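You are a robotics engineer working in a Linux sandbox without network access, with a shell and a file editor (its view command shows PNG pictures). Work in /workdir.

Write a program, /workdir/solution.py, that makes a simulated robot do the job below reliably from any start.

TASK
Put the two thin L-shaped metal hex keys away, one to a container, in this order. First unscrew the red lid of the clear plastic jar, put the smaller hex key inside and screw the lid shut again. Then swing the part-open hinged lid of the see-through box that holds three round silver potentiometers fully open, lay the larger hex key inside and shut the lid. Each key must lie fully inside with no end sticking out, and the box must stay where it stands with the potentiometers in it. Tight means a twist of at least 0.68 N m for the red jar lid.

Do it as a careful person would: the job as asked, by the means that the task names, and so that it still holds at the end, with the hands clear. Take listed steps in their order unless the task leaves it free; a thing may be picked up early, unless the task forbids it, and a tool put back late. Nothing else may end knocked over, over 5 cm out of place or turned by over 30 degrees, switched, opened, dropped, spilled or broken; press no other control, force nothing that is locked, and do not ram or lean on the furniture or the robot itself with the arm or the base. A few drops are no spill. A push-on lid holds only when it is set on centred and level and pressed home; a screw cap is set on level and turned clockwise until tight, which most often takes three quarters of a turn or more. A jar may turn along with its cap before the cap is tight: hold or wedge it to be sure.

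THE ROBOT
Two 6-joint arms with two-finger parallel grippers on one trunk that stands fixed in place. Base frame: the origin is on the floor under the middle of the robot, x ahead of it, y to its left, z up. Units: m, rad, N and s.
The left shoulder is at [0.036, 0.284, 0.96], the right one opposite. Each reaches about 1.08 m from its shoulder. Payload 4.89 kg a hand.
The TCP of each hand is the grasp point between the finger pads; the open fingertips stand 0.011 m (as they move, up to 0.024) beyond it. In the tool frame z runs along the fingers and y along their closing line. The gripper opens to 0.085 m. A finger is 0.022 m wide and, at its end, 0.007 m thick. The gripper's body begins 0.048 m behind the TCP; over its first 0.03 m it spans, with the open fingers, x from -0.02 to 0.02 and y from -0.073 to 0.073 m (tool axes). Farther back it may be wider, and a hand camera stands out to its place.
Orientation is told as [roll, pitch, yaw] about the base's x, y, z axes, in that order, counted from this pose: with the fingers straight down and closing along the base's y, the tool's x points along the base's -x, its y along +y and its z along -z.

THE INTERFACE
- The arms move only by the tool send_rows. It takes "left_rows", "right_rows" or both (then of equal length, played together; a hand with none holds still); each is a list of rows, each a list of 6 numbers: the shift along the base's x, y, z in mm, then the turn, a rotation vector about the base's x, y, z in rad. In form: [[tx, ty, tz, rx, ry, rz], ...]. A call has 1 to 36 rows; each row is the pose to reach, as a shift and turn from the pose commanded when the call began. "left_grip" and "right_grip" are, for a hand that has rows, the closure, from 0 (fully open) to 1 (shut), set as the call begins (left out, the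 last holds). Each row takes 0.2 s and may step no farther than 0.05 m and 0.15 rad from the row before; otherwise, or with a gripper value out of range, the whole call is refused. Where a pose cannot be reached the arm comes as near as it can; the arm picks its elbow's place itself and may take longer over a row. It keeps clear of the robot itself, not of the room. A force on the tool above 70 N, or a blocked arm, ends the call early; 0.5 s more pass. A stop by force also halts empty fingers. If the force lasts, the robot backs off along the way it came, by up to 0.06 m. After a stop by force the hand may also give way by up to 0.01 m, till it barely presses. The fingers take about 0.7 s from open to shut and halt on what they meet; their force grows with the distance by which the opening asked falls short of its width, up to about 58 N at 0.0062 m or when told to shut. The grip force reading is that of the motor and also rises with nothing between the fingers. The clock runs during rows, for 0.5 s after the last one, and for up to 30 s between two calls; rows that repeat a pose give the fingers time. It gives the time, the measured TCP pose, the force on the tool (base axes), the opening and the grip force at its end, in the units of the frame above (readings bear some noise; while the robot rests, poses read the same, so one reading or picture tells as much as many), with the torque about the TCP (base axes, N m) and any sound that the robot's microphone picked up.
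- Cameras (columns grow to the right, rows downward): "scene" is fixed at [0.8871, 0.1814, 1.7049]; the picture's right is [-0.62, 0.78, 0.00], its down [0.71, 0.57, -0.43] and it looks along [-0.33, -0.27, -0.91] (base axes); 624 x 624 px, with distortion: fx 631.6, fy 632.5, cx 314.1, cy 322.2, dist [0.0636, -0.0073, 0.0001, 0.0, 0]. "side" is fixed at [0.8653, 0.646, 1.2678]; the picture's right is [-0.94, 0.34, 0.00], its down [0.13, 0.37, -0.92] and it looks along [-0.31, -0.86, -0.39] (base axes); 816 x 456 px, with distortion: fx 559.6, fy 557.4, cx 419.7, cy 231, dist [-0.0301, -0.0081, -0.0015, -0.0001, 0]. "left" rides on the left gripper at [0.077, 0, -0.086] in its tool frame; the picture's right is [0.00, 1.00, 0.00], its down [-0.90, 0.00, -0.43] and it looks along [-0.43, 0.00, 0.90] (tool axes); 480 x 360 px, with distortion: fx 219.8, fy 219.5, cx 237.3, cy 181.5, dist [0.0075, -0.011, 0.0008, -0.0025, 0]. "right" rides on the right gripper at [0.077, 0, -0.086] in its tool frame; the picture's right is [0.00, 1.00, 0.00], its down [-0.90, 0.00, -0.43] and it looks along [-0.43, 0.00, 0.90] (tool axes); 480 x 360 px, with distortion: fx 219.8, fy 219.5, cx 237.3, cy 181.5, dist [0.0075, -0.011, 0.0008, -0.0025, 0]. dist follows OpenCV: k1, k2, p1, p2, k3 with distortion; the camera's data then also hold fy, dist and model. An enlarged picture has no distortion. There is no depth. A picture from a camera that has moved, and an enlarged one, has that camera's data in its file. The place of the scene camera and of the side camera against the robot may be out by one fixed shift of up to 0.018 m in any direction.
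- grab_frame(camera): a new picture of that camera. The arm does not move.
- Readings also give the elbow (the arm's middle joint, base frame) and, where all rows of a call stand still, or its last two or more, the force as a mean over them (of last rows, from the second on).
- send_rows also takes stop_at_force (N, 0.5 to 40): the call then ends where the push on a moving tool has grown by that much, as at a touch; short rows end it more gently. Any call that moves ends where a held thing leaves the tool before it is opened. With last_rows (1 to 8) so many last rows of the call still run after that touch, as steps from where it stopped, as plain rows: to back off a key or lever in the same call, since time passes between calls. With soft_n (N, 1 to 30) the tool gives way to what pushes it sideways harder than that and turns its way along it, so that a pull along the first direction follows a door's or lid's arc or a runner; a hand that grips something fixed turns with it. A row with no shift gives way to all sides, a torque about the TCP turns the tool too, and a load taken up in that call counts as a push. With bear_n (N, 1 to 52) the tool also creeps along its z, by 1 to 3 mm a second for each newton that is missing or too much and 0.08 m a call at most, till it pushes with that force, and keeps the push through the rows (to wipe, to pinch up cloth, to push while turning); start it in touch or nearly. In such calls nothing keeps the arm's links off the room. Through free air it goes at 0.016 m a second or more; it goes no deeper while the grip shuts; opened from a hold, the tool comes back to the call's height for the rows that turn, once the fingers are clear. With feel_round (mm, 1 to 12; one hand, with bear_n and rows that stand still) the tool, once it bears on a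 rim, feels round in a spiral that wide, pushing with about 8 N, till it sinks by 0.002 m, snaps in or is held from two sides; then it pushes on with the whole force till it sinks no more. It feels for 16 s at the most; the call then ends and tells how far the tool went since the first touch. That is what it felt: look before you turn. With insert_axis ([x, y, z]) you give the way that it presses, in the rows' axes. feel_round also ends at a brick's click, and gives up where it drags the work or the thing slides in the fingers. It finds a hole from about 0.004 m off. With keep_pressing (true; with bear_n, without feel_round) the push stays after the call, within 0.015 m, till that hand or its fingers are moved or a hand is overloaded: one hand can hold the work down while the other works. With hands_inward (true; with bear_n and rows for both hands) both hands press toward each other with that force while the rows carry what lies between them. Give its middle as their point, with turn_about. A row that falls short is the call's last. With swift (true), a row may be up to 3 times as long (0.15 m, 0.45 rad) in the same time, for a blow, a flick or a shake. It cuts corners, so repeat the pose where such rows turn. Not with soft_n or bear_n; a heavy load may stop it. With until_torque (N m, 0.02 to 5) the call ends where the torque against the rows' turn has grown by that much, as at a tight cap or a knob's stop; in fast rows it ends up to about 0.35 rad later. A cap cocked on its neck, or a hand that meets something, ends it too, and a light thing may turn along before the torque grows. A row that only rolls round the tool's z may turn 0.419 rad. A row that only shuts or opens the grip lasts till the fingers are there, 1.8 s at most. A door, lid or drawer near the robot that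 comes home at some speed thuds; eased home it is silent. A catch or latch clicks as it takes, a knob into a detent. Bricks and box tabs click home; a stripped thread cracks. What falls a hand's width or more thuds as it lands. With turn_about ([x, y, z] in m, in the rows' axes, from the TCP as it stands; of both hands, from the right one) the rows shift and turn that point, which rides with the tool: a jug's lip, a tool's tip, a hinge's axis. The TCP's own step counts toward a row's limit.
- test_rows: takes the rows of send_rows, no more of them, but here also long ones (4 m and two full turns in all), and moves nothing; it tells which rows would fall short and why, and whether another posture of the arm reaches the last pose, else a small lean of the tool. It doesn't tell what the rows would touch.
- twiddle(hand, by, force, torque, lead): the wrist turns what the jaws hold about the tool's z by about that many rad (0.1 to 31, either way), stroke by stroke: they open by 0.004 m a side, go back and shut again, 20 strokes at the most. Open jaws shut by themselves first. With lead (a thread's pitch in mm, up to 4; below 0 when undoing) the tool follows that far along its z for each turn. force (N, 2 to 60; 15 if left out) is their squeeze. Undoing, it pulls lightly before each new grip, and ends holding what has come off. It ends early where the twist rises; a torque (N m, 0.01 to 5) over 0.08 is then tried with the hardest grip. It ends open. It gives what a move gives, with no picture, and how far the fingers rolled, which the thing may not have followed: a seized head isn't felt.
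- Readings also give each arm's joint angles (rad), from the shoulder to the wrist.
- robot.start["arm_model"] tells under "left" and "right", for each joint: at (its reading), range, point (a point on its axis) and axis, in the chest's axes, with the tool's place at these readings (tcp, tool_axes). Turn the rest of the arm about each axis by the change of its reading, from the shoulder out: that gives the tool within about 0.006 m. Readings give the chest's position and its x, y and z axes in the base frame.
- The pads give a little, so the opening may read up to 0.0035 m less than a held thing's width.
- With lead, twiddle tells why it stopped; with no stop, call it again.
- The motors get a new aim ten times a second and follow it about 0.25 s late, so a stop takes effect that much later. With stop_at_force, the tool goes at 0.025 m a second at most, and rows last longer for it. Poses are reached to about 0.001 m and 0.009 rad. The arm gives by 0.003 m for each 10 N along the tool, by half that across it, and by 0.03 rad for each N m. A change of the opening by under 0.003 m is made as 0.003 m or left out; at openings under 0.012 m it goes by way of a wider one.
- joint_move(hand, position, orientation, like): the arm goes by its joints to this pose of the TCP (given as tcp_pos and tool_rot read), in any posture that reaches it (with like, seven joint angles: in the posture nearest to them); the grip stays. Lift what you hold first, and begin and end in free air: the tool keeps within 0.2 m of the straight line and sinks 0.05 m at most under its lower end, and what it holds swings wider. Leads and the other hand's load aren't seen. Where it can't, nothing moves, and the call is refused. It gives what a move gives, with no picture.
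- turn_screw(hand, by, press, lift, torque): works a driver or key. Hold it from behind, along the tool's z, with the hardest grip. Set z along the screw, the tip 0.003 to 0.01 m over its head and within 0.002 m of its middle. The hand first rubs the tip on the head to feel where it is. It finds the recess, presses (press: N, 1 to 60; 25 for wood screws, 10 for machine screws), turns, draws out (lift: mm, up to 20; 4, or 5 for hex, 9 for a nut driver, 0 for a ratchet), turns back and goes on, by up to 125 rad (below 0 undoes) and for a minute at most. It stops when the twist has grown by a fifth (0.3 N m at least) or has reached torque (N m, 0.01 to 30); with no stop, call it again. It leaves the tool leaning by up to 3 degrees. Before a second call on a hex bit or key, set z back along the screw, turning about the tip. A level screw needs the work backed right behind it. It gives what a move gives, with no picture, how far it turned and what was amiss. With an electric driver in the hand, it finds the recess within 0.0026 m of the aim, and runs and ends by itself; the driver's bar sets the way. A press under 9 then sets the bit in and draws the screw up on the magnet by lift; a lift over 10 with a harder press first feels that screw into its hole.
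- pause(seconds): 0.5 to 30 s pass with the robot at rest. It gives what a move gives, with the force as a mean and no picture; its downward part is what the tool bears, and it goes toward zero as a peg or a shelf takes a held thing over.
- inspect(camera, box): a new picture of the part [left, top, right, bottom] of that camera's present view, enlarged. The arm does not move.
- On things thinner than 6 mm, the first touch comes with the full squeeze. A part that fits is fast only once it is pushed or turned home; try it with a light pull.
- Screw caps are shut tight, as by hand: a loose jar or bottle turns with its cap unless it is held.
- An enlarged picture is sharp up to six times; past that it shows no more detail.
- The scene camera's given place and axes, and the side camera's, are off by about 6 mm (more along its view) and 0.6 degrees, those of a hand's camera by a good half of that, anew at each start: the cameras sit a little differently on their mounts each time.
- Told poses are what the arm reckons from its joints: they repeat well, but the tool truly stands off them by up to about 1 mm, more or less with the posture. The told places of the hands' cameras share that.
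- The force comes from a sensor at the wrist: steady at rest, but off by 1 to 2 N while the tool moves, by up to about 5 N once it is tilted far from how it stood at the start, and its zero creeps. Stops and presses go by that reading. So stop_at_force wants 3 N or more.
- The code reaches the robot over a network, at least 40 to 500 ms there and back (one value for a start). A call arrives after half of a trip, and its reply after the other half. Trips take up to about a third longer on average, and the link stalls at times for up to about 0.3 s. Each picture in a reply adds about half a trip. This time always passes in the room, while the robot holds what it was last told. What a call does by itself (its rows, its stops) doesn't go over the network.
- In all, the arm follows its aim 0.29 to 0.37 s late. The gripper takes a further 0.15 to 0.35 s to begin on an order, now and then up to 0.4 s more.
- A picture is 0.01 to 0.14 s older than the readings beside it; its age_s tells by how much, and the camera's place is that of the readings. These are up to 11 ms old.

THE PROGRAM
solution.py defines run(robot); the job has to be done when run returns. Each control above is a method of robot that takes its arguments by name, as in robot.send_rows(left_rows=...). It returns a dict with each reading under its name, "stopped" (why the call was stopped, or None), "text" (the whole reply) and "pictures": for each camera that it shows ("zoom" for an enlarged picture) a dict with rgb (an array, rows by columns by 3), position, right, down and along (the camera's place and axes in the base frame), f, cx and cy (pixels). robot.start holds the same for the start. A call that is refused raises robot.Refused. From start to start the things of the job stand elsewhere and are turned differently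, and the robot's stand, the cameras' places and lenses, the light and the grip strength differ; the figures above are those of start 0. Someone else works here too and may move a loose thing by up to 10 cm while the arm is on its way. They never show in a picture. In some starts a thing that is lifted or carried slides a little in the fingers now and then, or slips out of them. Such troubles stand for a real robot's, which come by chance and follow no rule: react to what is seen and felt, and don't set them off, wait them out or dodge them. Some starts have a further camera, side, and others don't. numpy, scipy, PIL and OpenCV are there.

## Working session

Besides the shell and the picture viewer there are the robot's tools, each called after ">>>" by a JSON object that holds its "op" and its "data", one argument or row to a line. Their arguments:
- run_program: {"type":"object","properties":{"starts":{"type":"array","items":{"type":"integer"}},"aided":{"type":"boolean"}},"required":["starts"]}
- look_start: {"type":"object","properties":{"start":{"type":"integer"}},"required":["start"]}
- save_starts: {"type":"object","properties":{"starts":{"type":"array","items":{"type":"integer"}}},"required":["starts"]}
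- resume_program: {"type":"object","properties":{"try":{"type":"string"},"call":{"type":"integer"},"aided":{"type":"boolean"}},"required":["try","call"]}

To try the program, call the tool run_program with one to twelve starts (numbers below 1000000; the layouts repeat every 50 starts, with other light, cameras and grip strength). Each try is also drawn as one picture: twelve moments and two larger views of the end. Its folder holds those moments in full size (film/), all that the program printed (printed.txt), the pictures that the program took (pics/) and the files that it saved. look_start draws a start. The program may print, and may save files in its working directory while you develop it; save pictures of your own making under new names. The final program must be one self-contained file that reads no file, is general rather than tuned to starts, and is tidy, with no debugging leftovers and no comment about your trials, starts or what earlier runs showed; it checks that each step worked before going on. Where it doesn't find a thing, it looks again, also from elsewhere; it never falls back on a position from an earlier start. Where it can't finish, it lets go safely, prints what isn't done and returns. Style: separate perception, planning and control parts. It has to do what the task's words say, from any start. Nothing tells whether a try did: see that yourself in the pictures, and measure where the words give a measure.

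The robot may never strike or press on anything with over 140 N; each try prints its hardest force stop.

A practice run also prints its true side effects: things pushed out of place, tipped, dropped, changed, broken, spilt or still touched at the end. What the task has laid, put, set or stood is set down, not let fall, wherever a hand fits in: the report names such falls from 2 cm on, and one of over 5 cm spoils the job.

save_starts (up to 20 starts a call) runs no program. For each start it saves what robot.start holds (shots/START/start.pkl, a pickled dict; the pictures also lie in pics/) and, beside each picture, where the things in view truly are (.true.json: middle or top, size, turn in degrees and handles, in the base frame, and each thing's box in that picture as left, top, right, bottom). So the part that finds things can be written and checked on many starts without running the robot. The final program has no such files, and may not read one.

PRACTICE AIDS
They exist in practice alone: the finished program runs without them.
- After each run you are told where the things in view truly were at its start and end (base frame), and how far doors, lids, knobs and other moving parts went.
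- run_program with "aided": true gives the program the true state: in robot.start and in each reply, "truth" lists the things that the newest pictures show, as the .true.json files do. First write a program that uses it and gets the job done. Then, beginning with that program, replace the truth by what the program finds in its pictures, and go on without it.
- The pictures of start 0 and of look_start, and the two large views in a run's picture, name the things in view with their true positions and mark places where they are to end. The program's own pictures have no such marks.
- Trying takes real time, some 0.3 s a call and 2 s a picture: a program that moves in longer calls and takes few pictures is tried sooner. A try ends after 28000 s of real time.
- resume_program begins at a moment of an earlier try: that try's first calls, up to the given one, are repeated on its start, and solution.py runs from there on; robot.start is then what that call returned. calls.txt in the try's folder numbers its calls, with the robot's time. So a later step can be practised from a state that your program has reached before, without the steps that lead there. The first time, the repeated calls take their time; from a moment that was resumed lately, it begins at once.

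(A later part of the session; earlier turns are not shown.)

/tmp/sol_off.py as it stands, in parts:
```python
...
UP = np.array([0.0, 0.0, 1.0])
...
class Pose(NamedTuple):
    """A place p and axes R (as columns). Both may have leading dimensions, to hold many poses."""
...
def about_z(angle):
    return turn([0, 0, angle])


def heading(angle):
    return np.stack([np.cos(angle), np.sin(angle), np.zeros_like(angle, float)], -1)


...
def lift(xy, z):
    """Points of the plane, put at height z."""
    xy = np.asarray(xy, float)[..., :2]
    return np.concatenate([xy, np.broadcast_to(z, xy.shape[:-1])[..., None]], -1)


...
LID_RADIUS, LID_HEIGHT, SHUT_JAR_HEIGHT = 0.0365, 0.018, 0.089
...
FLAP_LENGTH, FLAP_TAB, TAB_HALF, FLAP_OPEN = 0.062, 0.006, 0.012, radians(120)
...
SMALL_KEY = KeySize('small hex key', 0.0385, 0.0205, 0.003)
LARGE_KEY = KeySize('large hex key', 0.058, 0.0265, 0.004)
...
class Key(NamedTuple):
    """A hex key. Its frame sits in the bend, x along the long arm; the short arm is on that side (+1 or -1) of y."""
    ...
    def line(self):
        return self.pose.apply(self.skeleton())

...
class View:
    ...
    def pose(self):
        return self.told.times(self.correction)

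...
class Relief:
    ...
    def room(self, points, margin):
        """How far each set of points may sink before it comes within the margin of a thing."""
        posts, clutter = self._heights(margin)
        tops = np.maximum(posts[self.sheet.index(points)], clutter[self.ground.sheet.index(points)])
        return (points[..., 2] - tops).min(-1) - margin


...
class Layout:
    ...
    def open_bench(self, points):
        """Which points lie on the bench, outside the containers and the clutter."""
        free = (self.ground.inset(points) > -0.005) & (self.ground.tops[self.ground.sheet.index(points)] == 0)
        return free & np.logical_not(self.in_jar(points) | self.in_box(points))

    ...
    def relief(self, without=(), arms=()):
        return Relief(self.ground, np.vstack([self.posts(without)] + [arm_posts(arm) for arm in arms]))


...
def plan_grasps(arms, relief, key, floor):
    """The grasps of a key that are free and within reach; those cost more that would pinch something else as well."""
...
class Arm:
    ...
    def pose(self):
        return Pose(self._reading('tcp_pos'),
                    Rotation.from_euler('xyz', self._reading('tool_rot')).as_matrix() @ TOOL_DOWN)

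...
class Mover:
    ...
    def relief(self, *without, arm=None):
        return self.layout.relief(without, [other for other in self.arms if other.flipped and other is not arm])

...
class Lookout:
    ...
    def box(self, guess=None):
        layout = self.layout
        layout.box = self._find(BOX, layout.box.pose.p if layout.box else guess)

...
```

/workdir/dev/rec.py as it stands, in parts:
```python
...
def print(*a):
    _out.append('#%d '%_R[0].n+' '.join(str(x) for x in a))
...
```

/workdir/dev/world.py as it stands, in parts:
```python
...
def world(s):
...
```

View /tmp/m.png

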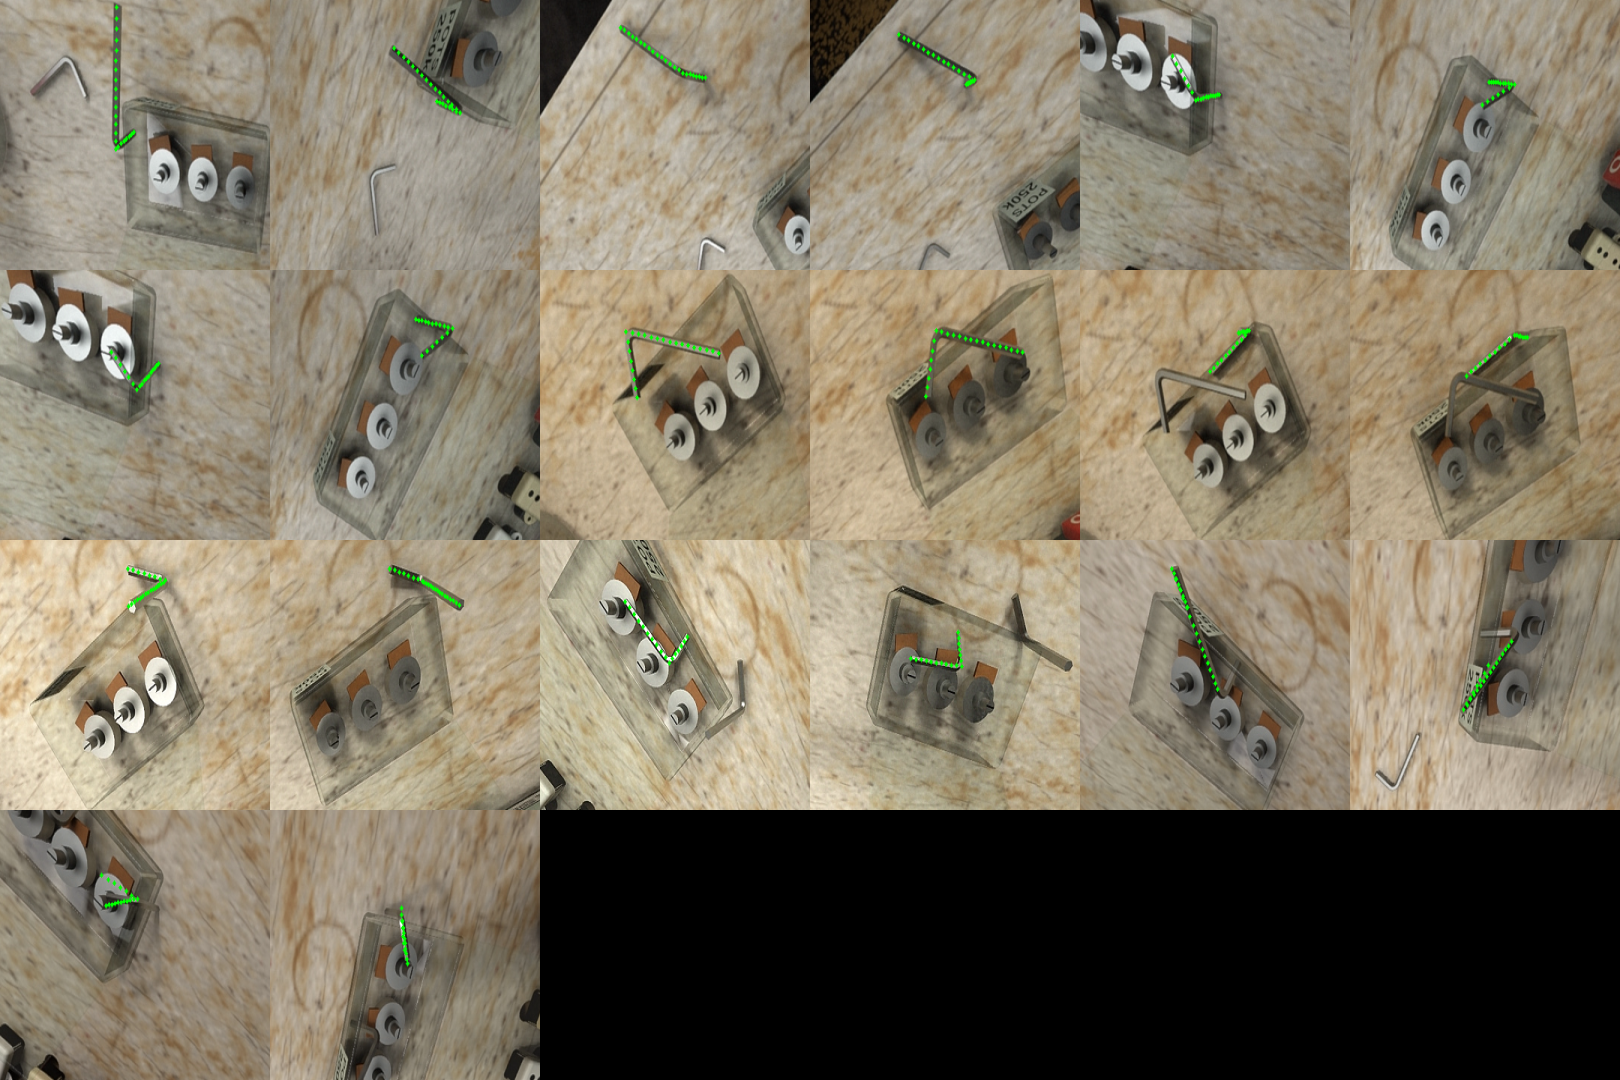

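```bash
cd /workdir && python dev/tr.py 024_start13 134 256 | grep -E 'STOP|K\(|B\(|take_key' | cut -c1-200; echo; python dev/tr.py 024_start0 102 240 | grep -E 'STOP|K\(|B\(|take_key' | cut -c1-200
```

```text
227 fetch_key/pick_up/pinch/touch_down l8 [953.6,421.0,891.3] y172 w20.1 STOP stopped in row 4 (left hand): the force 
229 fetch_key/pick_up/pinch/take_key/set_opening l1 [953.6,420.9,891.2] y172 w0.0
230 fetch_key/pick_up/pinch/take_key/set_opening l1 [953.6,421.0,891.2] y172 w20.1
252 fetch_key/pick_up/pinch/touch_down l8 [953.0,421.9,891.5] y172 w20.1 STOP stopped in row 4 (left hand): the force 
254 fetch_key/pick_up/pinch/take_key/set_opening l1 [953.0,422.0,891.4] y172 w0.0
255 fetch_key/pick_up/pinch/take_key/set_opening l1 [953.0,422.0,891.6] y172 w20.1

109 fetch_key/pick_up/pinch/take_key/set_opening l1 [759.6,-14.1,938.5] y18 w0.0
110 fetch_key/pick_up/pinch/take_key/set_opening l1 [759.6,-14.1,938.5] y18 w19.9
149 fetch_key/pick_up/pinch/take_key/set_opening l1 [760.2,-20.3,917.7] y175 w4.3 K(787,-24,890,-6.0,91)
150 fetch_key/pick_up/pinch/take_key/lift_off l6 [760.3,-20.1,943.0] y175 w4.3 K(787,-24,915,-6.0,91)
151 fetch_key/lay_aside/lay_down/go l19 [672.6,-40.6,917.9] y-145 w4.3 K(695,-26,890,35.0,91)
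152 fetch_key/lay_aside/lay_down/set_down l2 [673.3,-41.7,910.0] y-145 w4.3 K(695,-26,882,34.0,91)
153 tch_key/lay_aside/lay_down/set_down/touch_down l9 [673.5,-41.9,906.2] y-145 w4.3 STOP stopped in row 4 (left hand): the force  K(696,-26,878,34.0,91)
154 ch_key/lay_aside/lay_down/set_down/set_opening l1 [673.5,-41.9,906.2] y-145 w19.9 K(692,-28,869,34.0,90)
184 fetch_key/pick_up/pinch/take_key/set_opening l1 [694.3,-26.9,897.2] y-151 w4.3 K(692,-29,869,31.0,88)
185 fetch_key/pick_up/pinch/take_key/lift_off l6 [694.0,-27.0,921.7] y-151 w4.3 K(692,-29,894,31.0,88)
186 fetch_key/lay_aside/lay_down/go l6 [699.7,-19.7,909.5] y-151 w4.3 K(698,-22,881,31.0,88)
187 fetch_key/lay_aside/lay_down/set_down l2 [700.0,-19.8,902.2] y-151 w4.3 K(698,-22,874,30.0,88)
188 tch_key/lay_aside/lay_down/set_down/touch_down l9 [700.4,-20.0,897.0] y-151 w4.3 STOP stopped in row 6 (left hand): the force  K(698,-22,869,30.0,89)
189 ch_key/lay_aside/lay_down/set_down/set_opening l1 [700.4,-20.0,897.0] y-151 w19.9 K(698,-22,869,28.0,90)
209 fetch_key/pick_up/pinch/touch_down l8 [674.2,-8.9,884.3] y96 w19.9 STOP stopped in row 6 (left hand): the force 
211 fetch_key/pick_up/pinch/take_key/set_opening l1 [674.2,-8.9,884.3] y96 w0.0
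212 fetch_key/pick_up/pinch/take_key/set_opening l1 [674.2,-8.9,884.3] y96 w19.9
234 fetch_key/pick_up/pinch/touch_down l8 [673.5,-9.2,884.4] y96 w19.9 STOP stopped in row 6 (left hand): the force 
236 fetch_key/pick_up/pinch/take_key/set_opening l1 [673.6,-9.2,884.3] y96 w0.0
237 fetch_key/pick_up/pinch/take_key/set_opening l1 [673.6,-9.2,884.4] y96 w19.9
```

```bash
cd /workdir && cat > /tmp/e3.py <<'E'
exec(open('/workdir/dev/world.py').read())
rng=np.random.default_rng(0)
for what,size in (('box',LARGE_KEY),('lid',SMALL_KEY),('jar',SMALL_KEY)):
    res=[]
    for n in range(40):
        rig,L=world(n); L.keys={}; L.box=L.box._replace(angle=FLAP_OPEN if what=='box' else radians(49.7)); L.lid=L.jar+SHUT_JAR_HEIGHT*UP if what=='box' else L.jar+(-0.03,-0.13,LID_HEIGHT)
        c={'box':L.box.pose.p,'lid':L.lid,'jar':L.jar}[what]; rel=L.relief()
        way=heading(rng.uniform(0.5,1.5)*math.pi); R=about_z(rng.uniform(0,7)); side=rng.choice([1,-1]); gap=rng.uniform(0,0.006)
        for d in np.arange(0.03,0.15,0.001):
            k=Key(size,side,Pose(np.zeros(3),R)); k=k._replace(pose=Pose(lift(c+d*way-k.middle,0.86+size.thick/2),R))
            if rel.room(k.line()+0.006*UP,size.thick/2+gap)>0 and L.open_bench(k.line()).all(): break
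        g=plan_grasps(rig.arms.values(),rel,k,0.86)
        res.append('%.1f'%min(x.cost for x in g) if g else 'X')
    print(what,' '.join(res))
E
python /tmp/e3.py
```

```text
box 3.4 5.7 2.3 6.5 3.2 2.2 2.0 3.0 3.4 2.1 2.5 4.2 2.4 X 4.1 2.6 3.0 3.4 3.1 X 2.0 2.5 7.2 2.5 3.1 2.0 4.8 2.5 3.6 4.1 2.3 3.3 2.0 3.1 2.5 3.4 2.0 2.5 3.4 2.4
lid 2.5 3.4 3.0 X 2.7 2.9 2.0 2.3 2.3 3.2 2.5 3.0 5.0 3.4 X 3.1 X 2.7 6.5 4.9 4.3 4.7 2.3 4.3 2.4 3.1 2.5 X 5.7 2.7 2.7 3.9 2.4 4.8 3.2 4.9 X X X X
jar 4.1 2.9 2.7 7.8 4.2 X 3.3 3.2 X 3.9 3.6 2.6 X 5.0 4.2 2.9 2.7 3.6 2.8 2.7 3.4 2.6 5.1 2.8 5.4 7.1 4.8 3.4 2.7 3.5 4.3 X 4.7 3.4 X 3.0 3.4 3.3 3.4 2.7
```

```bash
cd /workdir && wc -l src/*.py && ls dev runs && cat /tmp/e1.py /tmp/e2.py
```

```text
    17 src/00_header.py
   122 src/10_geometry.py
   114 src/15_shapes.py
    78 src/20_view.py
    81 src/21_survey.py
    76 src/22_ground.py
   153 src/23_keys.py
    49 src/24_jar.py
    95 src/25_box.py
    93 src/26_sights.py
    66 src/30_chain.py
   183 src/31_routes.py
    71 src/32_layout.py
   155 src/33_keyplans.py
    92 src/34_lidplans.py
   125 src/40_control.py
    59 src/41_mover.py
   126 src/42_skills.py
   187 src/50_lookout.py
   308 src/60_job.py
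  2250 total
dev:
ask.py
asktest.py
build.py
d1.py
droptest.py
e1.py
e2.py
e3.py
e4.py
e5.py
e6.py
exp1.py
exp2.py
exp3.py
gr.py
inhand.py
inlid.py
k1.py
layouts.py
lib.py
m1.png
m2.png
mock.py
mont.py
off.py
rec.py
rect.py
slips.py
src_v22
t_chain.py
tr.py
world.py

runs:
004_start0
005_start0
006_start0
007_start0
008_start0
009_start0
010_start0
011_start8
012_start10
012_start11
012_start15
012_start17
012_start22
012_start25
012_start26
012_start36
012_start43
012_start47
012_start48
012_start8
013_start20
013_start27
013_start3
013_start33
013_start42
013_start45
014_start0
015_start0
016_start0
017_start0
018_start1
018_start10
018_start2
018_start3
018_start4
018_start5
018_start6
018_start7
018_start8
018_start9
019_start1
019_start7
020_start4
020_start7
021_start4
022_start1
022_start10
022_start2
022_start3
022_start4
022_start9
023_start0
023_start11
023_start12
023_start13
023_start14
023_start18
023_start19
023_start6
024_start0
024_start12
024_start13
024_start6
exec(open('/workdir/dev/asktest.py').read())
C=list(cases())
class Edges:
    def __init__(s,view,sheet,height,widths=(0.003,0.004,0.005,0.006)):
        s.eye,s.sheet,s.height=view.pose.p,sheet,height
        colours,shown=view.sample(sheet.points(height))
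        logs=cv2.GaussianBlur(np.log(colours+20),(0,0),0.0003/sheet.cell)
        slopes=np.stack(np.gradient(logs,axis=(0,1)),-1)*np.float32(0.001/sheet.cell)*cv2.erode(np.uint8(shown),disc(2))[...,None,None]
        T=[];E=[]
        for d in range(0,180,10):
            along,across=heading(radians(d)),heading(radians(d+90))
            e=stroke(np.float32(slopes@np.float32(across[:2])),(1,-0.002*along/sheet.cell,0.002*along/sheet.cell))
            o=stroke(np.float32(abs(slopes@np.float32(along[:2]))),(1,-0.002*along/sheet.cell,0.002*along/sheet.cell))
            e=abs(e).max(-1); o=o.max(-1)
            edge=np.clip((e-1.5*o)/(e+0.06),0,1)
            E.append(edge)
            edge=cv2.dilate(edge,disc(1))
            T.append(np.max([np.minimum(*(stroke(edge,(1,sg*w/2*across/sheet.cell,sg*w/2*across/sheet.cell)) for sg in(1,-1))) for w in widths],0))
        s._table=np.array(T); s.E=np.array(E)
    at=Bars.at; along=Bars.along
if __name__=='__main__':
  ims=[]
  for name,size,foot,h,ch,vs,L,t,b,a in [C[i] for i in (0,2,4,6,8)]:
    v=vs[0]; sh=Sheet.around(foot,0.06,0.0004)
    t0=time.time(); e=Edges(v,sh,foot[2]+h/2); print(time.time()-t0)
    g=lambda x: cv2.cvtColor(np.uint8(np.clip(x,0,1)*255),8)
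    ims+=[bgr(v.sample(sh.points(foot[2]+h/2))[0]),g(Bars(v,sh,foot[2]+h/2)._table.max(0)),g(e.E.max(0)),g(e._table.max(0)),g(1-ch.rules_out(sh.points(foot[2]+h/2)))]
  show(ims,280,5)
__name__='x'
exec(open('/tmp/e1.py').read())
OFF={SMALL_KEY:(0.0145,0.0065,0),LARGE_KEY:(0.0227,0.008,0)}
def fits(maps,change,size,poses,P):
    def arm(way,reach,n):
        stations=np.r_[-0.009,-0.006,np.linspace(0.005,reach-0.001,n),reach+0.003,reach+0.006]
        points=poses.apply(np.outer(stations,way))
        shown=np.array([m.along(points) for m in maps])
        if change: shown*=1-P['gate']*change.rules_out(points)
        sc=shown[...,2:-2].mean(-1)-P['end']*shown[...,[0,1,-2,-1]].mean(-1)
        return sc.mean(0)*(1-P['min'])+sc.min(0)*P['min']
    return 0.65*arm(heading(0.0),size.long,12)+0.35*arm(heading(KEY_BEND),size.short,6)
def find(maps,change,size,foot,height,P,seed=0):
    sheet,random=Sheet.around(foot,0.065,0.0012),np.random.default_rng(seed)
    cloud=np.vstack([sheet.points(foot[2]+rise).reshape(-1,3) for rise in np.arange(0.001,height,sheet.cell)])
    cloud=cloud[change.rules_out(cloud)==0] if change else cloud
    ev=np.array([m.at(cloud) for m in maps]); cloud=cloud[np.argsort(ev.mean(0)+ev.min(0))[-P['cloud']:]]
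    rows=np.linspace(*random.choice(cloud,(2,150000)),12,axis=1)
    rows=rows[abs(length(rows[:,-1]-rows[:,0])-0.6*size.long)<0.25*size.long]
    ev=np.array([m.along(rows) for m in maps]).mean(-1)
    rows=rows[np.argsort(ev.mean(0)+ev.min(0))[-300:]]
    rows=random.choice(rows,30000)
    ways=rows[:,-1]-rows[:,0]; ways/=length(ways)[:,None]
    across=np.cross(ways,random.normal(size=ways.shape)); across/=length(across)[:,None]
    poses=Pose(rows[:,0]-random.uniform(0,0.6*size.long,(len(rows),1))*ways,np.stack([ways,across,np.cross(ways,across)],-1))
    for spread in (1.0,1.0,0.7,0.7,0.5,0.3,0.15,0.0):
        scores=fits(maps,change,size,poses,P)-(poses.apply(Key(size,1,None).skeleton())[...,2].min(-1)<foot[2])
        best=poses.pick(np.repeat(np.argsort(-scores)[:round(1+300*spread)],25))
        wobble=spread*random.normal(size=(2,len(best.p),3))*random.random((len(best.p),1))
        poses=best.times(Pose(wobble[0]*(0.004,0.0015,0.0015),Rotation.from_rotvec(wobble[1]*(0.5,0.05,0.05)).as_matrix()))
    return scores.max(),Key(size,1,poses.pick(0))
M=[[Edges(v,Sheet.around(foot,0.1,0.0005),foot[2]+h/2) for v in vs+[a]] for name,size,foot,h,ch,vs,L,t,b,a in C]
for m in M:
    for e in m: del e.E
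def trial(P,n=4,gate=True,draw=False):
    ims=[]; res=[]
    for (name,size,foot,h,ch,vs,L,t,b,a),maps in zip(C,M):
        sc,key=find(maps[:n],ch if gate else None,size,foot,h,P)
        res.append('%.2f/%.0f/%.0f'%(sc,1000*length(key.pose.apply(OFF[size])-t['centre']),abs(np.degrees(np.arccos(key.pose.R[2,2]))-t['tilt'])))
        for v in vs[::2]: ims.append(drawkey(v,key)[60:-60,60:-60].copy())
    print(P,n,gate,' '.join(res))
    if draw: show(ims,270,6)
P=dict(gate=0.7,end=0.3,min=0.3,cloud=4000)
trial(P,draw=True); trial(P,3); trial(P,4,False); trial(P,3,False); trial({**P,'min':0}); trial({**P,'end':0.6}); trial({**P,'cloud':12000})
```

```bash
cd /workdir && cat src/00_header.py src/10_geometry.py src/15_shapes.py src/20_view.py src/23_keys.py
```

```text
"""Puts the small hex key into the screw jar and the large one into the hinged parts box.

Perception turns pictures into places, planning turns places into poses of the hands, control moves
the robot, and the job at the end strings the steps together and checks each of them.
All measures are in m, rad and N, and in the base frame unless told otherwise.
"""
import functools
import itertools
import math
from math import radians
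from typing import NamedTuple

import cv2
import numpy as np
from scipy import ndimage, optimize, sparse, spatial, stats
from scipy.spatial.transform import Rotation

# ======================================================================================
# Geometry
# ======================================================================================

UP = np.array([0.0, 0.0, 1.0])
TOOL_DOWN = np.diag([-1.0, 1.0, -1.0])


class Trouble(Exception):
    """A step did not work out; the caller may look again and retry."""


class Missing(Trouble):
    """A thing is not to be seen anywhere."""


class Pose(NamedTuple):
    """A place p and axes R (as columns). Both may have leading dimensions, to hold many poses."""
    p: np.ndarray
    R: np.ndarray

    def apply(self, points):
        points = np.asarray(points, float)
        if self.p.ndim == 1:
            return points @ self.R.T + self.p
        return points @ self.R.swapaxes(-1, -2) + self.p[..., None, :]

    def local(self, points):
        return (np.asarray(points) - self.p) @ self.R

    def times(self, other):
        return Pose(self.p + (self.R @ other.p[..., None])[..., 0], self.R @ other.R)

    def inverse(self):
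        return Pose(-self.R.T @ self.p, self.R.T)

    def shifted(self, by):
        return Pose(self.p + by, self.R)

    def backed(self, distance):
        return Pose(self.p - distance * self.R[..., 2], self.R)

    def pick(self, index):
        return Pose(self.p[index], self.R[index])


def stack(poses):
    return Pose(np.array([pose.p for pose in poses]), np.array([pose.R for pose in poses]))


def turn(vector):
    return cv2.Rodrigues(np.asarray(vector, float))[0]


def turn_vector(R):
    return Rotation.from_matrix(R).as_rotvec()


def about_z(angle):
    return turn([0, 0, angle])


def heading(angle):
    return np.stack([np.cos(angle), np.sin(angle), np.zeros_like(angle, float)], -1)


def bearing(vector):
    return np.arctan2(vector[..., 1], vector[..., 0])


def wrap(angle):
    return (angle + math.pi) % math.tau - math.pi


def dot(a, b):
    return (a * b).sum(-1)


def length(vector):
    return np.linalg.norm(vector, axis=-1)


def lift(xy, z):
    """Points of the plane, put at height z."""
    xy = np.asarray(xy, float)[..., :2]
    return np.concatenate([xy, np.broadcast_to(z, xy.shape[:-1])[..., None]], -1)


def apart(a, b):
    """Horizontal distance."""
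    return length(np.asarray(a)[..., :2] - np.asarray(b)[..., :2])


def seen_against(eye, points, height):
    """Where on a level plane these points appear to an eye."""
    return eye + (points - eye) * (height - eye[2]) / (points[..., 2:] - eye[2])


def circle(centre, radius, count=48):
    return centre + radius * heading(np.arange(count) * math.tau / count)


def along_line(corners, step):
    """Points at most a step apart along a chain of straight pieces."""
    corners = np.asarray(corners, float)
    pieces = [np.linspace(a, b, math.ceil(length(b - a) / step), endpoint=False)
              for a, b in zip(corners[:-1], corners[1:])]
    return np.vstack(pieces + [corners[-1:]])


def between(a, b, step, angle_step=0.1):
    """The poses of the straight way from a (left out) to b."""
    shift, rotation = b.p - a.p, turn_vector(b.R @ a.R.T)
    count = max(1, math.ceil(max(length(shift) / step, length(rotation) / angle_step)))
    return [Pose(a.p + shift * t, turn(rotation * t) @ a.R) for t in np.arange(1, count + 1) / count]


def hand_axes(yaw, lean=0.0, toward=None):
    """Tool axes: fingers down and turned by yaw, then leant so that they point toward a heading."""
    toward = yaw if toward is None else toward
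    return turn(-lean * heading(toward + math.pi / 2)) @ about_z(yaw) @ TOOL_DOWN

# ======================================================================================
# Shapes of the gripper and of the things of the job
# ======================================================================================

FULL_OPENING = 0.085
PAD_HALF_WIDTH, PAD_THICKNESS = 0.011, 0.0068
CAMERA_IN_TOOL = np.array([0.077, 0.0, -0.086])


def fingertip(opening):
    """How far the fingertips stand beyond the TCP."""
    return math.sqrt(0.0575 ** 2 - (opening / 2 - 0.0057) ** 2) - 0.033


def finger_points(opening, side):
    """The skin of one finger with its links, in the tool frame."""
    y, z = opening / 2, fingertip(opening)
    outline = along_line([(y, z - 0.037), (y, z), (y + PAD_THICKNESS, z), (y + PAD_THICKNESS, z - 0.007),
                          (y + 0.013, z - 0.007), (y + 0.013, z - 0.035), (y + 0.031, z - 0.045),
                          (y + 0.031, z - 0.052), (0.074, -0.06), (0.074, -0.095), (0.037, -0.1)], 0.008)
    half_width = np.interp(z - outline[:, 1], [0.033, 0.043, 0.08], [PAD_HALF_WIDTH, 0.014, 0.02])
    return np.vstack([np.column_stack([share * half_width, side * outline[:, 0], outline[:, 1]])
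                      for share in (-1, -0.33, 0.33, 1)])


def hand_points(opening):
    """The skin of the whole hand with its camera, in the tool frame."""
    camera = along_line([(0.037, -0.122), (0.073, -0.117), (0.097, -0.103), (0.088, -0.082), (0.064, -0.096)], 0.012)
    socket = along_line([(-0.03, -0.082), (-0.053, -0.082), (-0.053, -0.119)], 0.012)
    sides = [np.insert(np.vstack([camera, socket]), 1, y, axis=1) for y in (-0.015, 0.0, 0.015)]
    housing = [circle(z * UP, radius, 14) for z, radius in ((-0.048, 0.02), (-0.1, 0.039), (-0.125, 0.039))]
    return np.vstack([finger_points(opening, -1), finger_points(opening, 1), *sides, *housing])


def hand_silhouette(opening):
    """Convex pieces of the hand that hide part of its own camera's picture, in the tool frame."""
    fingers = [finger_points(opening, side) for side in (-1, 1)]
    tips = [points[points[:, 2] > fingertip(opening) - 0.04] for points in fingers]
    roots = np.vstack([points[points[:, 2] < fingertip(opening) - 0.03] for points in fingers])
    return [np.vstack([part + 0.003 * shift for shift in circle(0 * UP, 1, 4)]) for part in (*tips, roots)]


JAR_RADIUS, JAR_HEIGHT, JAR_FLOOR, NECK_RADIUS = 0.040, 0.086, 0.004, 0.031
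RING_RADIUS, RING_HEIGHT = 0.036, 0.069
LID_RADIUS, LID_HEIGHT, SHUT_JAR_HEIGHT = 0.0365, 0.018, 0.089

# The box's frame stands on the bench under its middle; x points to the hinge, y runs along the hinge.
BOX_HALF = np.array([0.031, 0.0525])
BOX_HEIGHT, BOX_WALL = 0.036, 0.002
HINGE = np.array([0.031, 0.0, 0.037])
FLAP_LENGTH, FLAP_TAB, TAB_HALF, FLAP_OPEN = 0.062, 0.006, 0.012, radians(120)
POT_PITCH, POT_OFFSET, POT_RADIUS, POT_HEIGHT = 0.0313, 0.003, 0.012, 0.016
SHAFT_RADIUS, SHAFT_HEIGHT = 0.004, 0.032


class KeySize(NamedTuple):
    name: str
    long: float
    short: float
    thick: float


SMALL_KEY = KeySize('small hex key', 0.0385, 0.0205, 0.003)
LARGE_KEY = KeySize('large hex key', 0.058, 0.0265, 0.004)
KEY_BEND = radians(85)


class Key(NamedTuple):
    """A hex key. Its frame sits in the bend, x along the long arm; the short arm is on that side (+1 or -1) of y."""
    size: KeySize
    side: int
    pose: Pose

    def skeleton(self, step=0.004):
        """The middle line in the key's own frame, from the long arm's end to the short arm's."""
        return along_line([(self.size.long, 0, 0), (0, 0, 0), self.size.short * heading(self.side * KEY_BEND)], step)

    def line(self):
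        return self.pose.apply(self.skeleton())

    @property
    def middle(self):
        return self.line().mean(0)

    @property
    def is_level(self):
        return np.ptp(self.line()[:, 2]) < 0.0001

    def is_like(self, other, tolerance):
        return other.size == self.size and length(other.line() - self.line()).max() < tolerance


class Load(NamedTuple):
    """What a hand carries: its width between the fingers, its skin in the tool frame, and the key if it is one."""
    name: str
    width: float
    points: np.ndarray
    key: Key = None


LID_LOAD = Load('jar lid', 2 * LID_RADIUS, circle(LID_HEIGHT * UP, LID_RADIUS))


class Box(NamedTuple):
    """The parts box, the angle of its hinged lid (the flap) and the feet of the potentiometers in its frame."""
    pose: Pose
    angle: float
    pots: np.ndarray


def flap_point(angle, radius):
    """The point of the flap's middle line at that distance from the hinge, in the box's frame."""
    return HINGE + radius * np.array([-math.cos(angle), 0.0, math.sin(angle)])

# ======================================================================================
# Perception: cameras
# ======================================================================================

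class View:
    """A picture and its camera. The correction is the camera's true pose in its told frame."""

    def __init__(self, camera, picture, correction, hidden_by):
        self.camera, self.rgb = camera, picture['rgb']
        self.told = Pose(np.array(picture['position'], float),
                         np.column_stack([picture['right'], picture['down'], picture['along']]))
        self.correction = correction
        self.focal = np.array([picture['f'], picture.get('fy') or picture['f']])
        self.centre = np.array([picture['cx'], picture['cy']])
        self.distortion = picture.get('dist')
        self.size = np.array(self.rgb.shape[1::-1])
        self.open = np.ones(self.rgb.shape[:2], np.uint8)
        for part in hidden_by:
            outline = cv2.convexHull(self.pixels(self.pose.local(part)).astype(np.int32))
            cv2.fillConvexPoly(self.open, outline, 0)

    @property
    def pose(self):
        return self.told.times(self.correction)

    def pixels(self, local):
        """Where points of the camera's own frame show in the picture."""
        flat = np.clip(local[..., :2] / np.maximum(local[..., 2:], 1e-3), -1.6, 1.6)
        if self.distortion is not None:
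            k1, k2, p1, p2, k3 = self.distortion
            x, y, rr = flat[..., :1], flat[..., 1:], dot(flat, flat)[..., None]
            flat = flat * (1 + rr * (k1 + rr * (k2 + rr * k3)) + 2 * (p1 * y + p2 * x)) + rr * np.array([p2, p1])
        return flat * self.focal + self.centre

    def project(self, points):
        return self.pixels(self.pose.local(points))

    def rays(self, pixels):
        """Directions through pixels, in the base frame."""
        flat = (np.asarray(pixels, float) - self.centre) / self.focal
        for _ in range(4):
            flat = flat + (pixels - self.pixels(lift(flat, 1.0))) / self.focal
        return lift(flat, 1.0) @ self.pose.R.T

    def locate(self, pixels, height):
        """Where the rays through pixels meet a level plane."""
        rays, origin = self.rays(pixels), self.pose.p
        return origin + rays * ((height - origin[2]) / rays[..., 2:])

    def sample(self, points, image=None):
        """The picture's colours at a table of points, and which of these points it shows."""
        where = self.project(points).astype(np.float32)
        values = cv2.remap(np.float32(self.rgb if image is None else image), where, None, cv2.INTER_LINEAR,
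                           borderMode=cv2.BORDER_REPLICATE)
        return values, cv2.remap(self.open, where, None, cv2.INTER_NEAREST) > 0


class Sheet:
    """A level grid of square cells: rows run along x, columns along y."""

    def __init__(self, low, high, cell):
        self.low, self.cell = np.asarray(low, float)[:2], cell
        self.shape = tuple(np.round((np.asarray(high)[:2] - self.low) / cell).astype(int) + 1)

    @classmethod
    def around(cls, centre, reach, cell):
        return cls(centre[:2] - reach, centre[:2] + reach, cell)

    def points(self, height):
        return lift(self.place(np.stack(np.indices(self.shape), -1)), height)

    def place(self, index):
        return self.low + np.asarray(index) * self.cell

    def index(self, points):
        index = np.rint((np.asarray(points)[..., :2] - self.low) / self.cell).astype(int)
        return tuple(np.clip(index[..., axis], 0, self.shape[axis] - 1) for axis in (0, 1))

# ======================================================================================
# Perception: the hex keys
# ======================================================================================

def stroke(image, *pieces):
    """For every cell the weighted sum of the image's means along pieces (weight, offset, offset) next to it."""
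    reach = math.ceil(max(length(end) for _, *ends in pieces for end in ends))
    padded = cv2.copyMakeBorder(image, reach, reach, reach, reach, cv2.BORDER_CONSTANT)
    total = np.zeros_like(image)
    for weight, start, end in pieces:
        spots = np.rint(np.linspace(start[:2], end[:2], min(8, 1 + round(length(end - start))))).astype(int) + reach
        for row, column in spots:
            cv2.scaleAdd(padded[row:row + len(image), column:column + image.shape[1]], weight / len(spots), total, total)
    return total


class Bars:
    """The thin straight bars that a view shows against a level plane, such as the arms of a key.

    A bar stands out from a ground which is alike on both of its sides.
    """

    def __init__(self, view, sheet, height):
        self.eye, self.sheet, self.height = view.pose.p, sheet, height
        colours, shown = view.sample(sheet.points(height))
        usual = np.log(cv2.medianBlur(np.uint8(colours), 2 * round(0.008 / sheet.cell) + 1) + np.float32(20))
        colours = np.log(colours + 20)
        self._contrast = (colours - usual)[..., 0] * shown
        self._smooth = cv2.GaussianBlur(colours, (0, 0), 0.001 / sheet.cell)

    def running(self, degrees):
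        """For every cell, from 0 to 1: does a bar run through it in that direction?"""
        along, across = (heading(radians(angle)) / self.sheet.cell for angle in (degrees, degrees + 90))
        lines = abs(stroke(self._contrast, (1, -0.002 * along, 0.002 * along)))
        core = stroke(lines, (1, -0.0018 * across, 0.0018 * across))
        flanks = stroke(lines, (0.5, 0.0045 * across, 0.0065 * across), (0.5, -0.0045 * across, -0.0065 * across))
        step = stroke(self._smooth, (1, 0.006 * across, 0.007 * across), (-1, -0.006 * across, -0.007 * across))
        return np.clip((core - flanks) / (core + 0.15), 0, 1) / (1 + (abs(step).sum(-1) / 0.9) ** 4)

    def _table(self):
        return np.array([self.running(degrees) for degrees in range(0, 180, 10)])

    def at(self, points):
        """Does a bar of any direction show where these points of space do?"""
        return self._table.max(0)[self.sheet.index(seen_against(self.eye, points, self.height))]

    def along(self, points):
        """The same for straight rows of points in space, and a bar that runs along each row."""
        flat = seen_against(self.eye, points, self.height)
        tens = np.rint(np.degrees(bearing(flat[..., -1:, :] - flat[..., :1, :])) / 10).astype(int)
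        return self._table[(tens % len(self._table), *self.sheet.index(flat))]


class Change:
    """Where two views from the same place differ, against a level plane about a centre."""

    def __init__(self, before, after, centre):
        self.eye, self.sheet, self.height = after.pose.p, Sheet.around(centre, 0.15, 0.0005), centre[2]
        (old, shown), (new, _) = (view.sample(self.sheet.points(self.height)) for view in (before, after))
        old, new = (np.log(cv2.GaussianBlur(colours.mean(-1), (0, 0), 0.8) + 20) for colours in (old, new))
        new, slack = new - np.median((new - old)[shown]), disc(0.0012 / self.sheet.cell)
        self._changed = shown & (np.maximum(cv2.erode(old, slack) - new, new - cv2.dilate(old, slack)) > 0.1)
        self._same = cv2.erode(np.uint8(shown & ~self._changed), disc(0.002 / self.sheet.cell))

    def area(self, holds, height):
        """How much has changed of that part of a level plane which a container holds."""
        points = seen_against(self.eye, self.sheet.points(self.height)[self._changed], height)
        return holds(points).sum() * (self.sheet.cell * (self.eye[2] - height) / (self.eye[2] - self.height)) ** 2

    def rules_out(self, points):
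        """Which points of space show where nothing has changed."""
        return self._same[self.sheet.index(seen_against(self.eye, points, self.height))]


def both(first, second):
    """A score of two that is low unless each is high."""
    return (first + second) / 4 + np.minimum(first, second) / 2


def key_scores(view, sheet, height, angles):
    """For each size, side and angle (in degrees): how well a level key with its bend in each cell fits the picture."""
    running = functools.cache(Bars(view, sheet, height).running)

    def arm(degrees, reach):
        way, evidence = heading(radians(degrees)) / sheet.cell, running(degrees % 180)
        inner = stroke(evidence, (1, 0.005 * way, 0.6 * reach * way), (-0.5, -0.005 * way, -0.011 * way))
        outer = stroke(evidence, (1, 0.6 * reach * way, (reach - 0.001) * way),
                       (-0.5, (reach + 0.001) * way, (reach + 0.007) * way))
        return both(inner, outer)

    for size, degrees in itertools.product((SMALL_KEY, LARGE_KEY), angles):
        long = arm(degrees, size.long)
        for side in (1, -1):
            short = arm(degrees + side * round(math.degrees(KEY_BEND)), size.short)
            yield (size, side, degrees), both(long, short) * (size.long / SMALL_KEY.long) ** 0.35


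def find_keys(view, sheet, height, allowed=True, angles=range(0, 360, 5), least=0.2):
    """(score, key) for all that looks like a key lying level at that height, the best first."""
    best, which, kinds = np.zeros(sheet.shape, np.float32), np.zeros(sheet.shape, int), []
    for kind, scores in key_scores(view, sheet, height, angles):
        which[scores > best], best = len(kinds), np.maximum(best, scores)
        kinds.append(kind)
    best, found = best * allowed, []
    peaks = np.argwhere((best > least) & (best == ndimage.maximum_filter(best, round(0.008 / sheet.cell))))
    for index in sorted(map(tuple, peaks), key=lambda index: -best[index]):
        size, side, degrees = kinds[which[index]]
        key = Key(size, side, Pose(lift(sheet.place(index), height), about_z(radians(degrees))))
        if all(np.mean(spatial.distance.cdist(key.line(), other.line()).min(1) < 0.004) < 0.2 for _, other in found):
            found.append((best[index], key))
    return found


def key_fits(maps, change, size, poses):
    """How well a key in each of these poses in space fits the bars of several views."""
    def arm(way, reach):
        stations = np.r_[-0.009, -0.006, np.linspace(0.005, reach - 0.001, 12), reach + 0.003, reach + 0.006]
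        points = poses.apply(np.outer(stations, way))
        shown = np.array([bars.along(points) for bars in maps])
        shown = (shown.mean(0) + shown.min(0)) / 2 * (1 - 0.7 * change.rules_out(points) if change else 1)
        return shown[..., 2:-2].mean(-1) - 0.15 * shown[..., [0, 1, -2, -1]].sum(-1) * 0.5

    return 0.65 * arm(heading(0.0), size.long) + 0.35 * arm(heading(KEY_BEND), size.short)


def find_key_askew(views, change, size, foot, height):
    """The key that lies anyhow near a place on the bench, up to that height over it, or None."""
    maps = [Bars(view, Sheet.around(foot, 0.13, 0.0007), foot[2] + height / 2) for view in views]
    sheet, random = Sheet.around(foot, 0.065, 0.0015), np.random.default_rng(0)
    cloud = np.vstack([sheet.points(foot[2] + rise).reshape(-1, 3) for rise in np.arange(0.001, height, sheet.cell)])
    cloud = cloud[change.rules_out(cloud) == 0] if change else cloud
    if len(cloud) < 100:
        return None
    cloud = cloud[np.argsort(np.min([bars.at(cloud) for bars in maps], 0))[-3000:]]
    rows = np.linspace(*random.choice(cloud, (2, 60000)), 12, axis=1)
    rows = rows[abs(length(rows[:, -1] - rows[:, 0]) - 0.6 * size.long) < 0.25 * size.long]
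    rows = rows[np.argsort(np.min([bars.along(rows) for bars in maps], 0).mean(-1))[-300:]]
    rows = random.choice(rows, 30000)
    ways = rows[:, -1] - rows[:, 0]
    ways /= length(ways)[:, None]
    across = np.cross(ways, random.normal(size=ways.shape))
    across /= length(across)[:, None]
    poses = Pose(rows[:, 0] - random.uniform(0, 0.6 * size.long, (len(rows), 1)) * ways,
                 np.stack([ways, across, np.cross(ways, across)], -1))
    for spread in (1.0, 0.7, 0.5, 0.3, 0.15, 0.0):
        scores = key_fits(maps, change, size, poses) - (poses.apply(Key(size, 1, None).skeleton())[..., 2].min(-1) < foot[2])
        best = poses.pick(np.repeat(np.argsort(-scores)[:round(1 + 200 * spread)], 25))
        wobble = spread * random.normal(size=(2, len(best.p), 3))
        poses = best.times(Pose(wobble[0] * (0.003, 0.0012, 0.0012),
                                Rotation.from_rotvec(wobble[1] * (0.3, 0.04, 0.04)).as_matrix()))
    print('askew score', scores.max().round(2))  #dev
    return Key(size, 1, poses.pick(0)) if scores.max() > 0.2 else None
```

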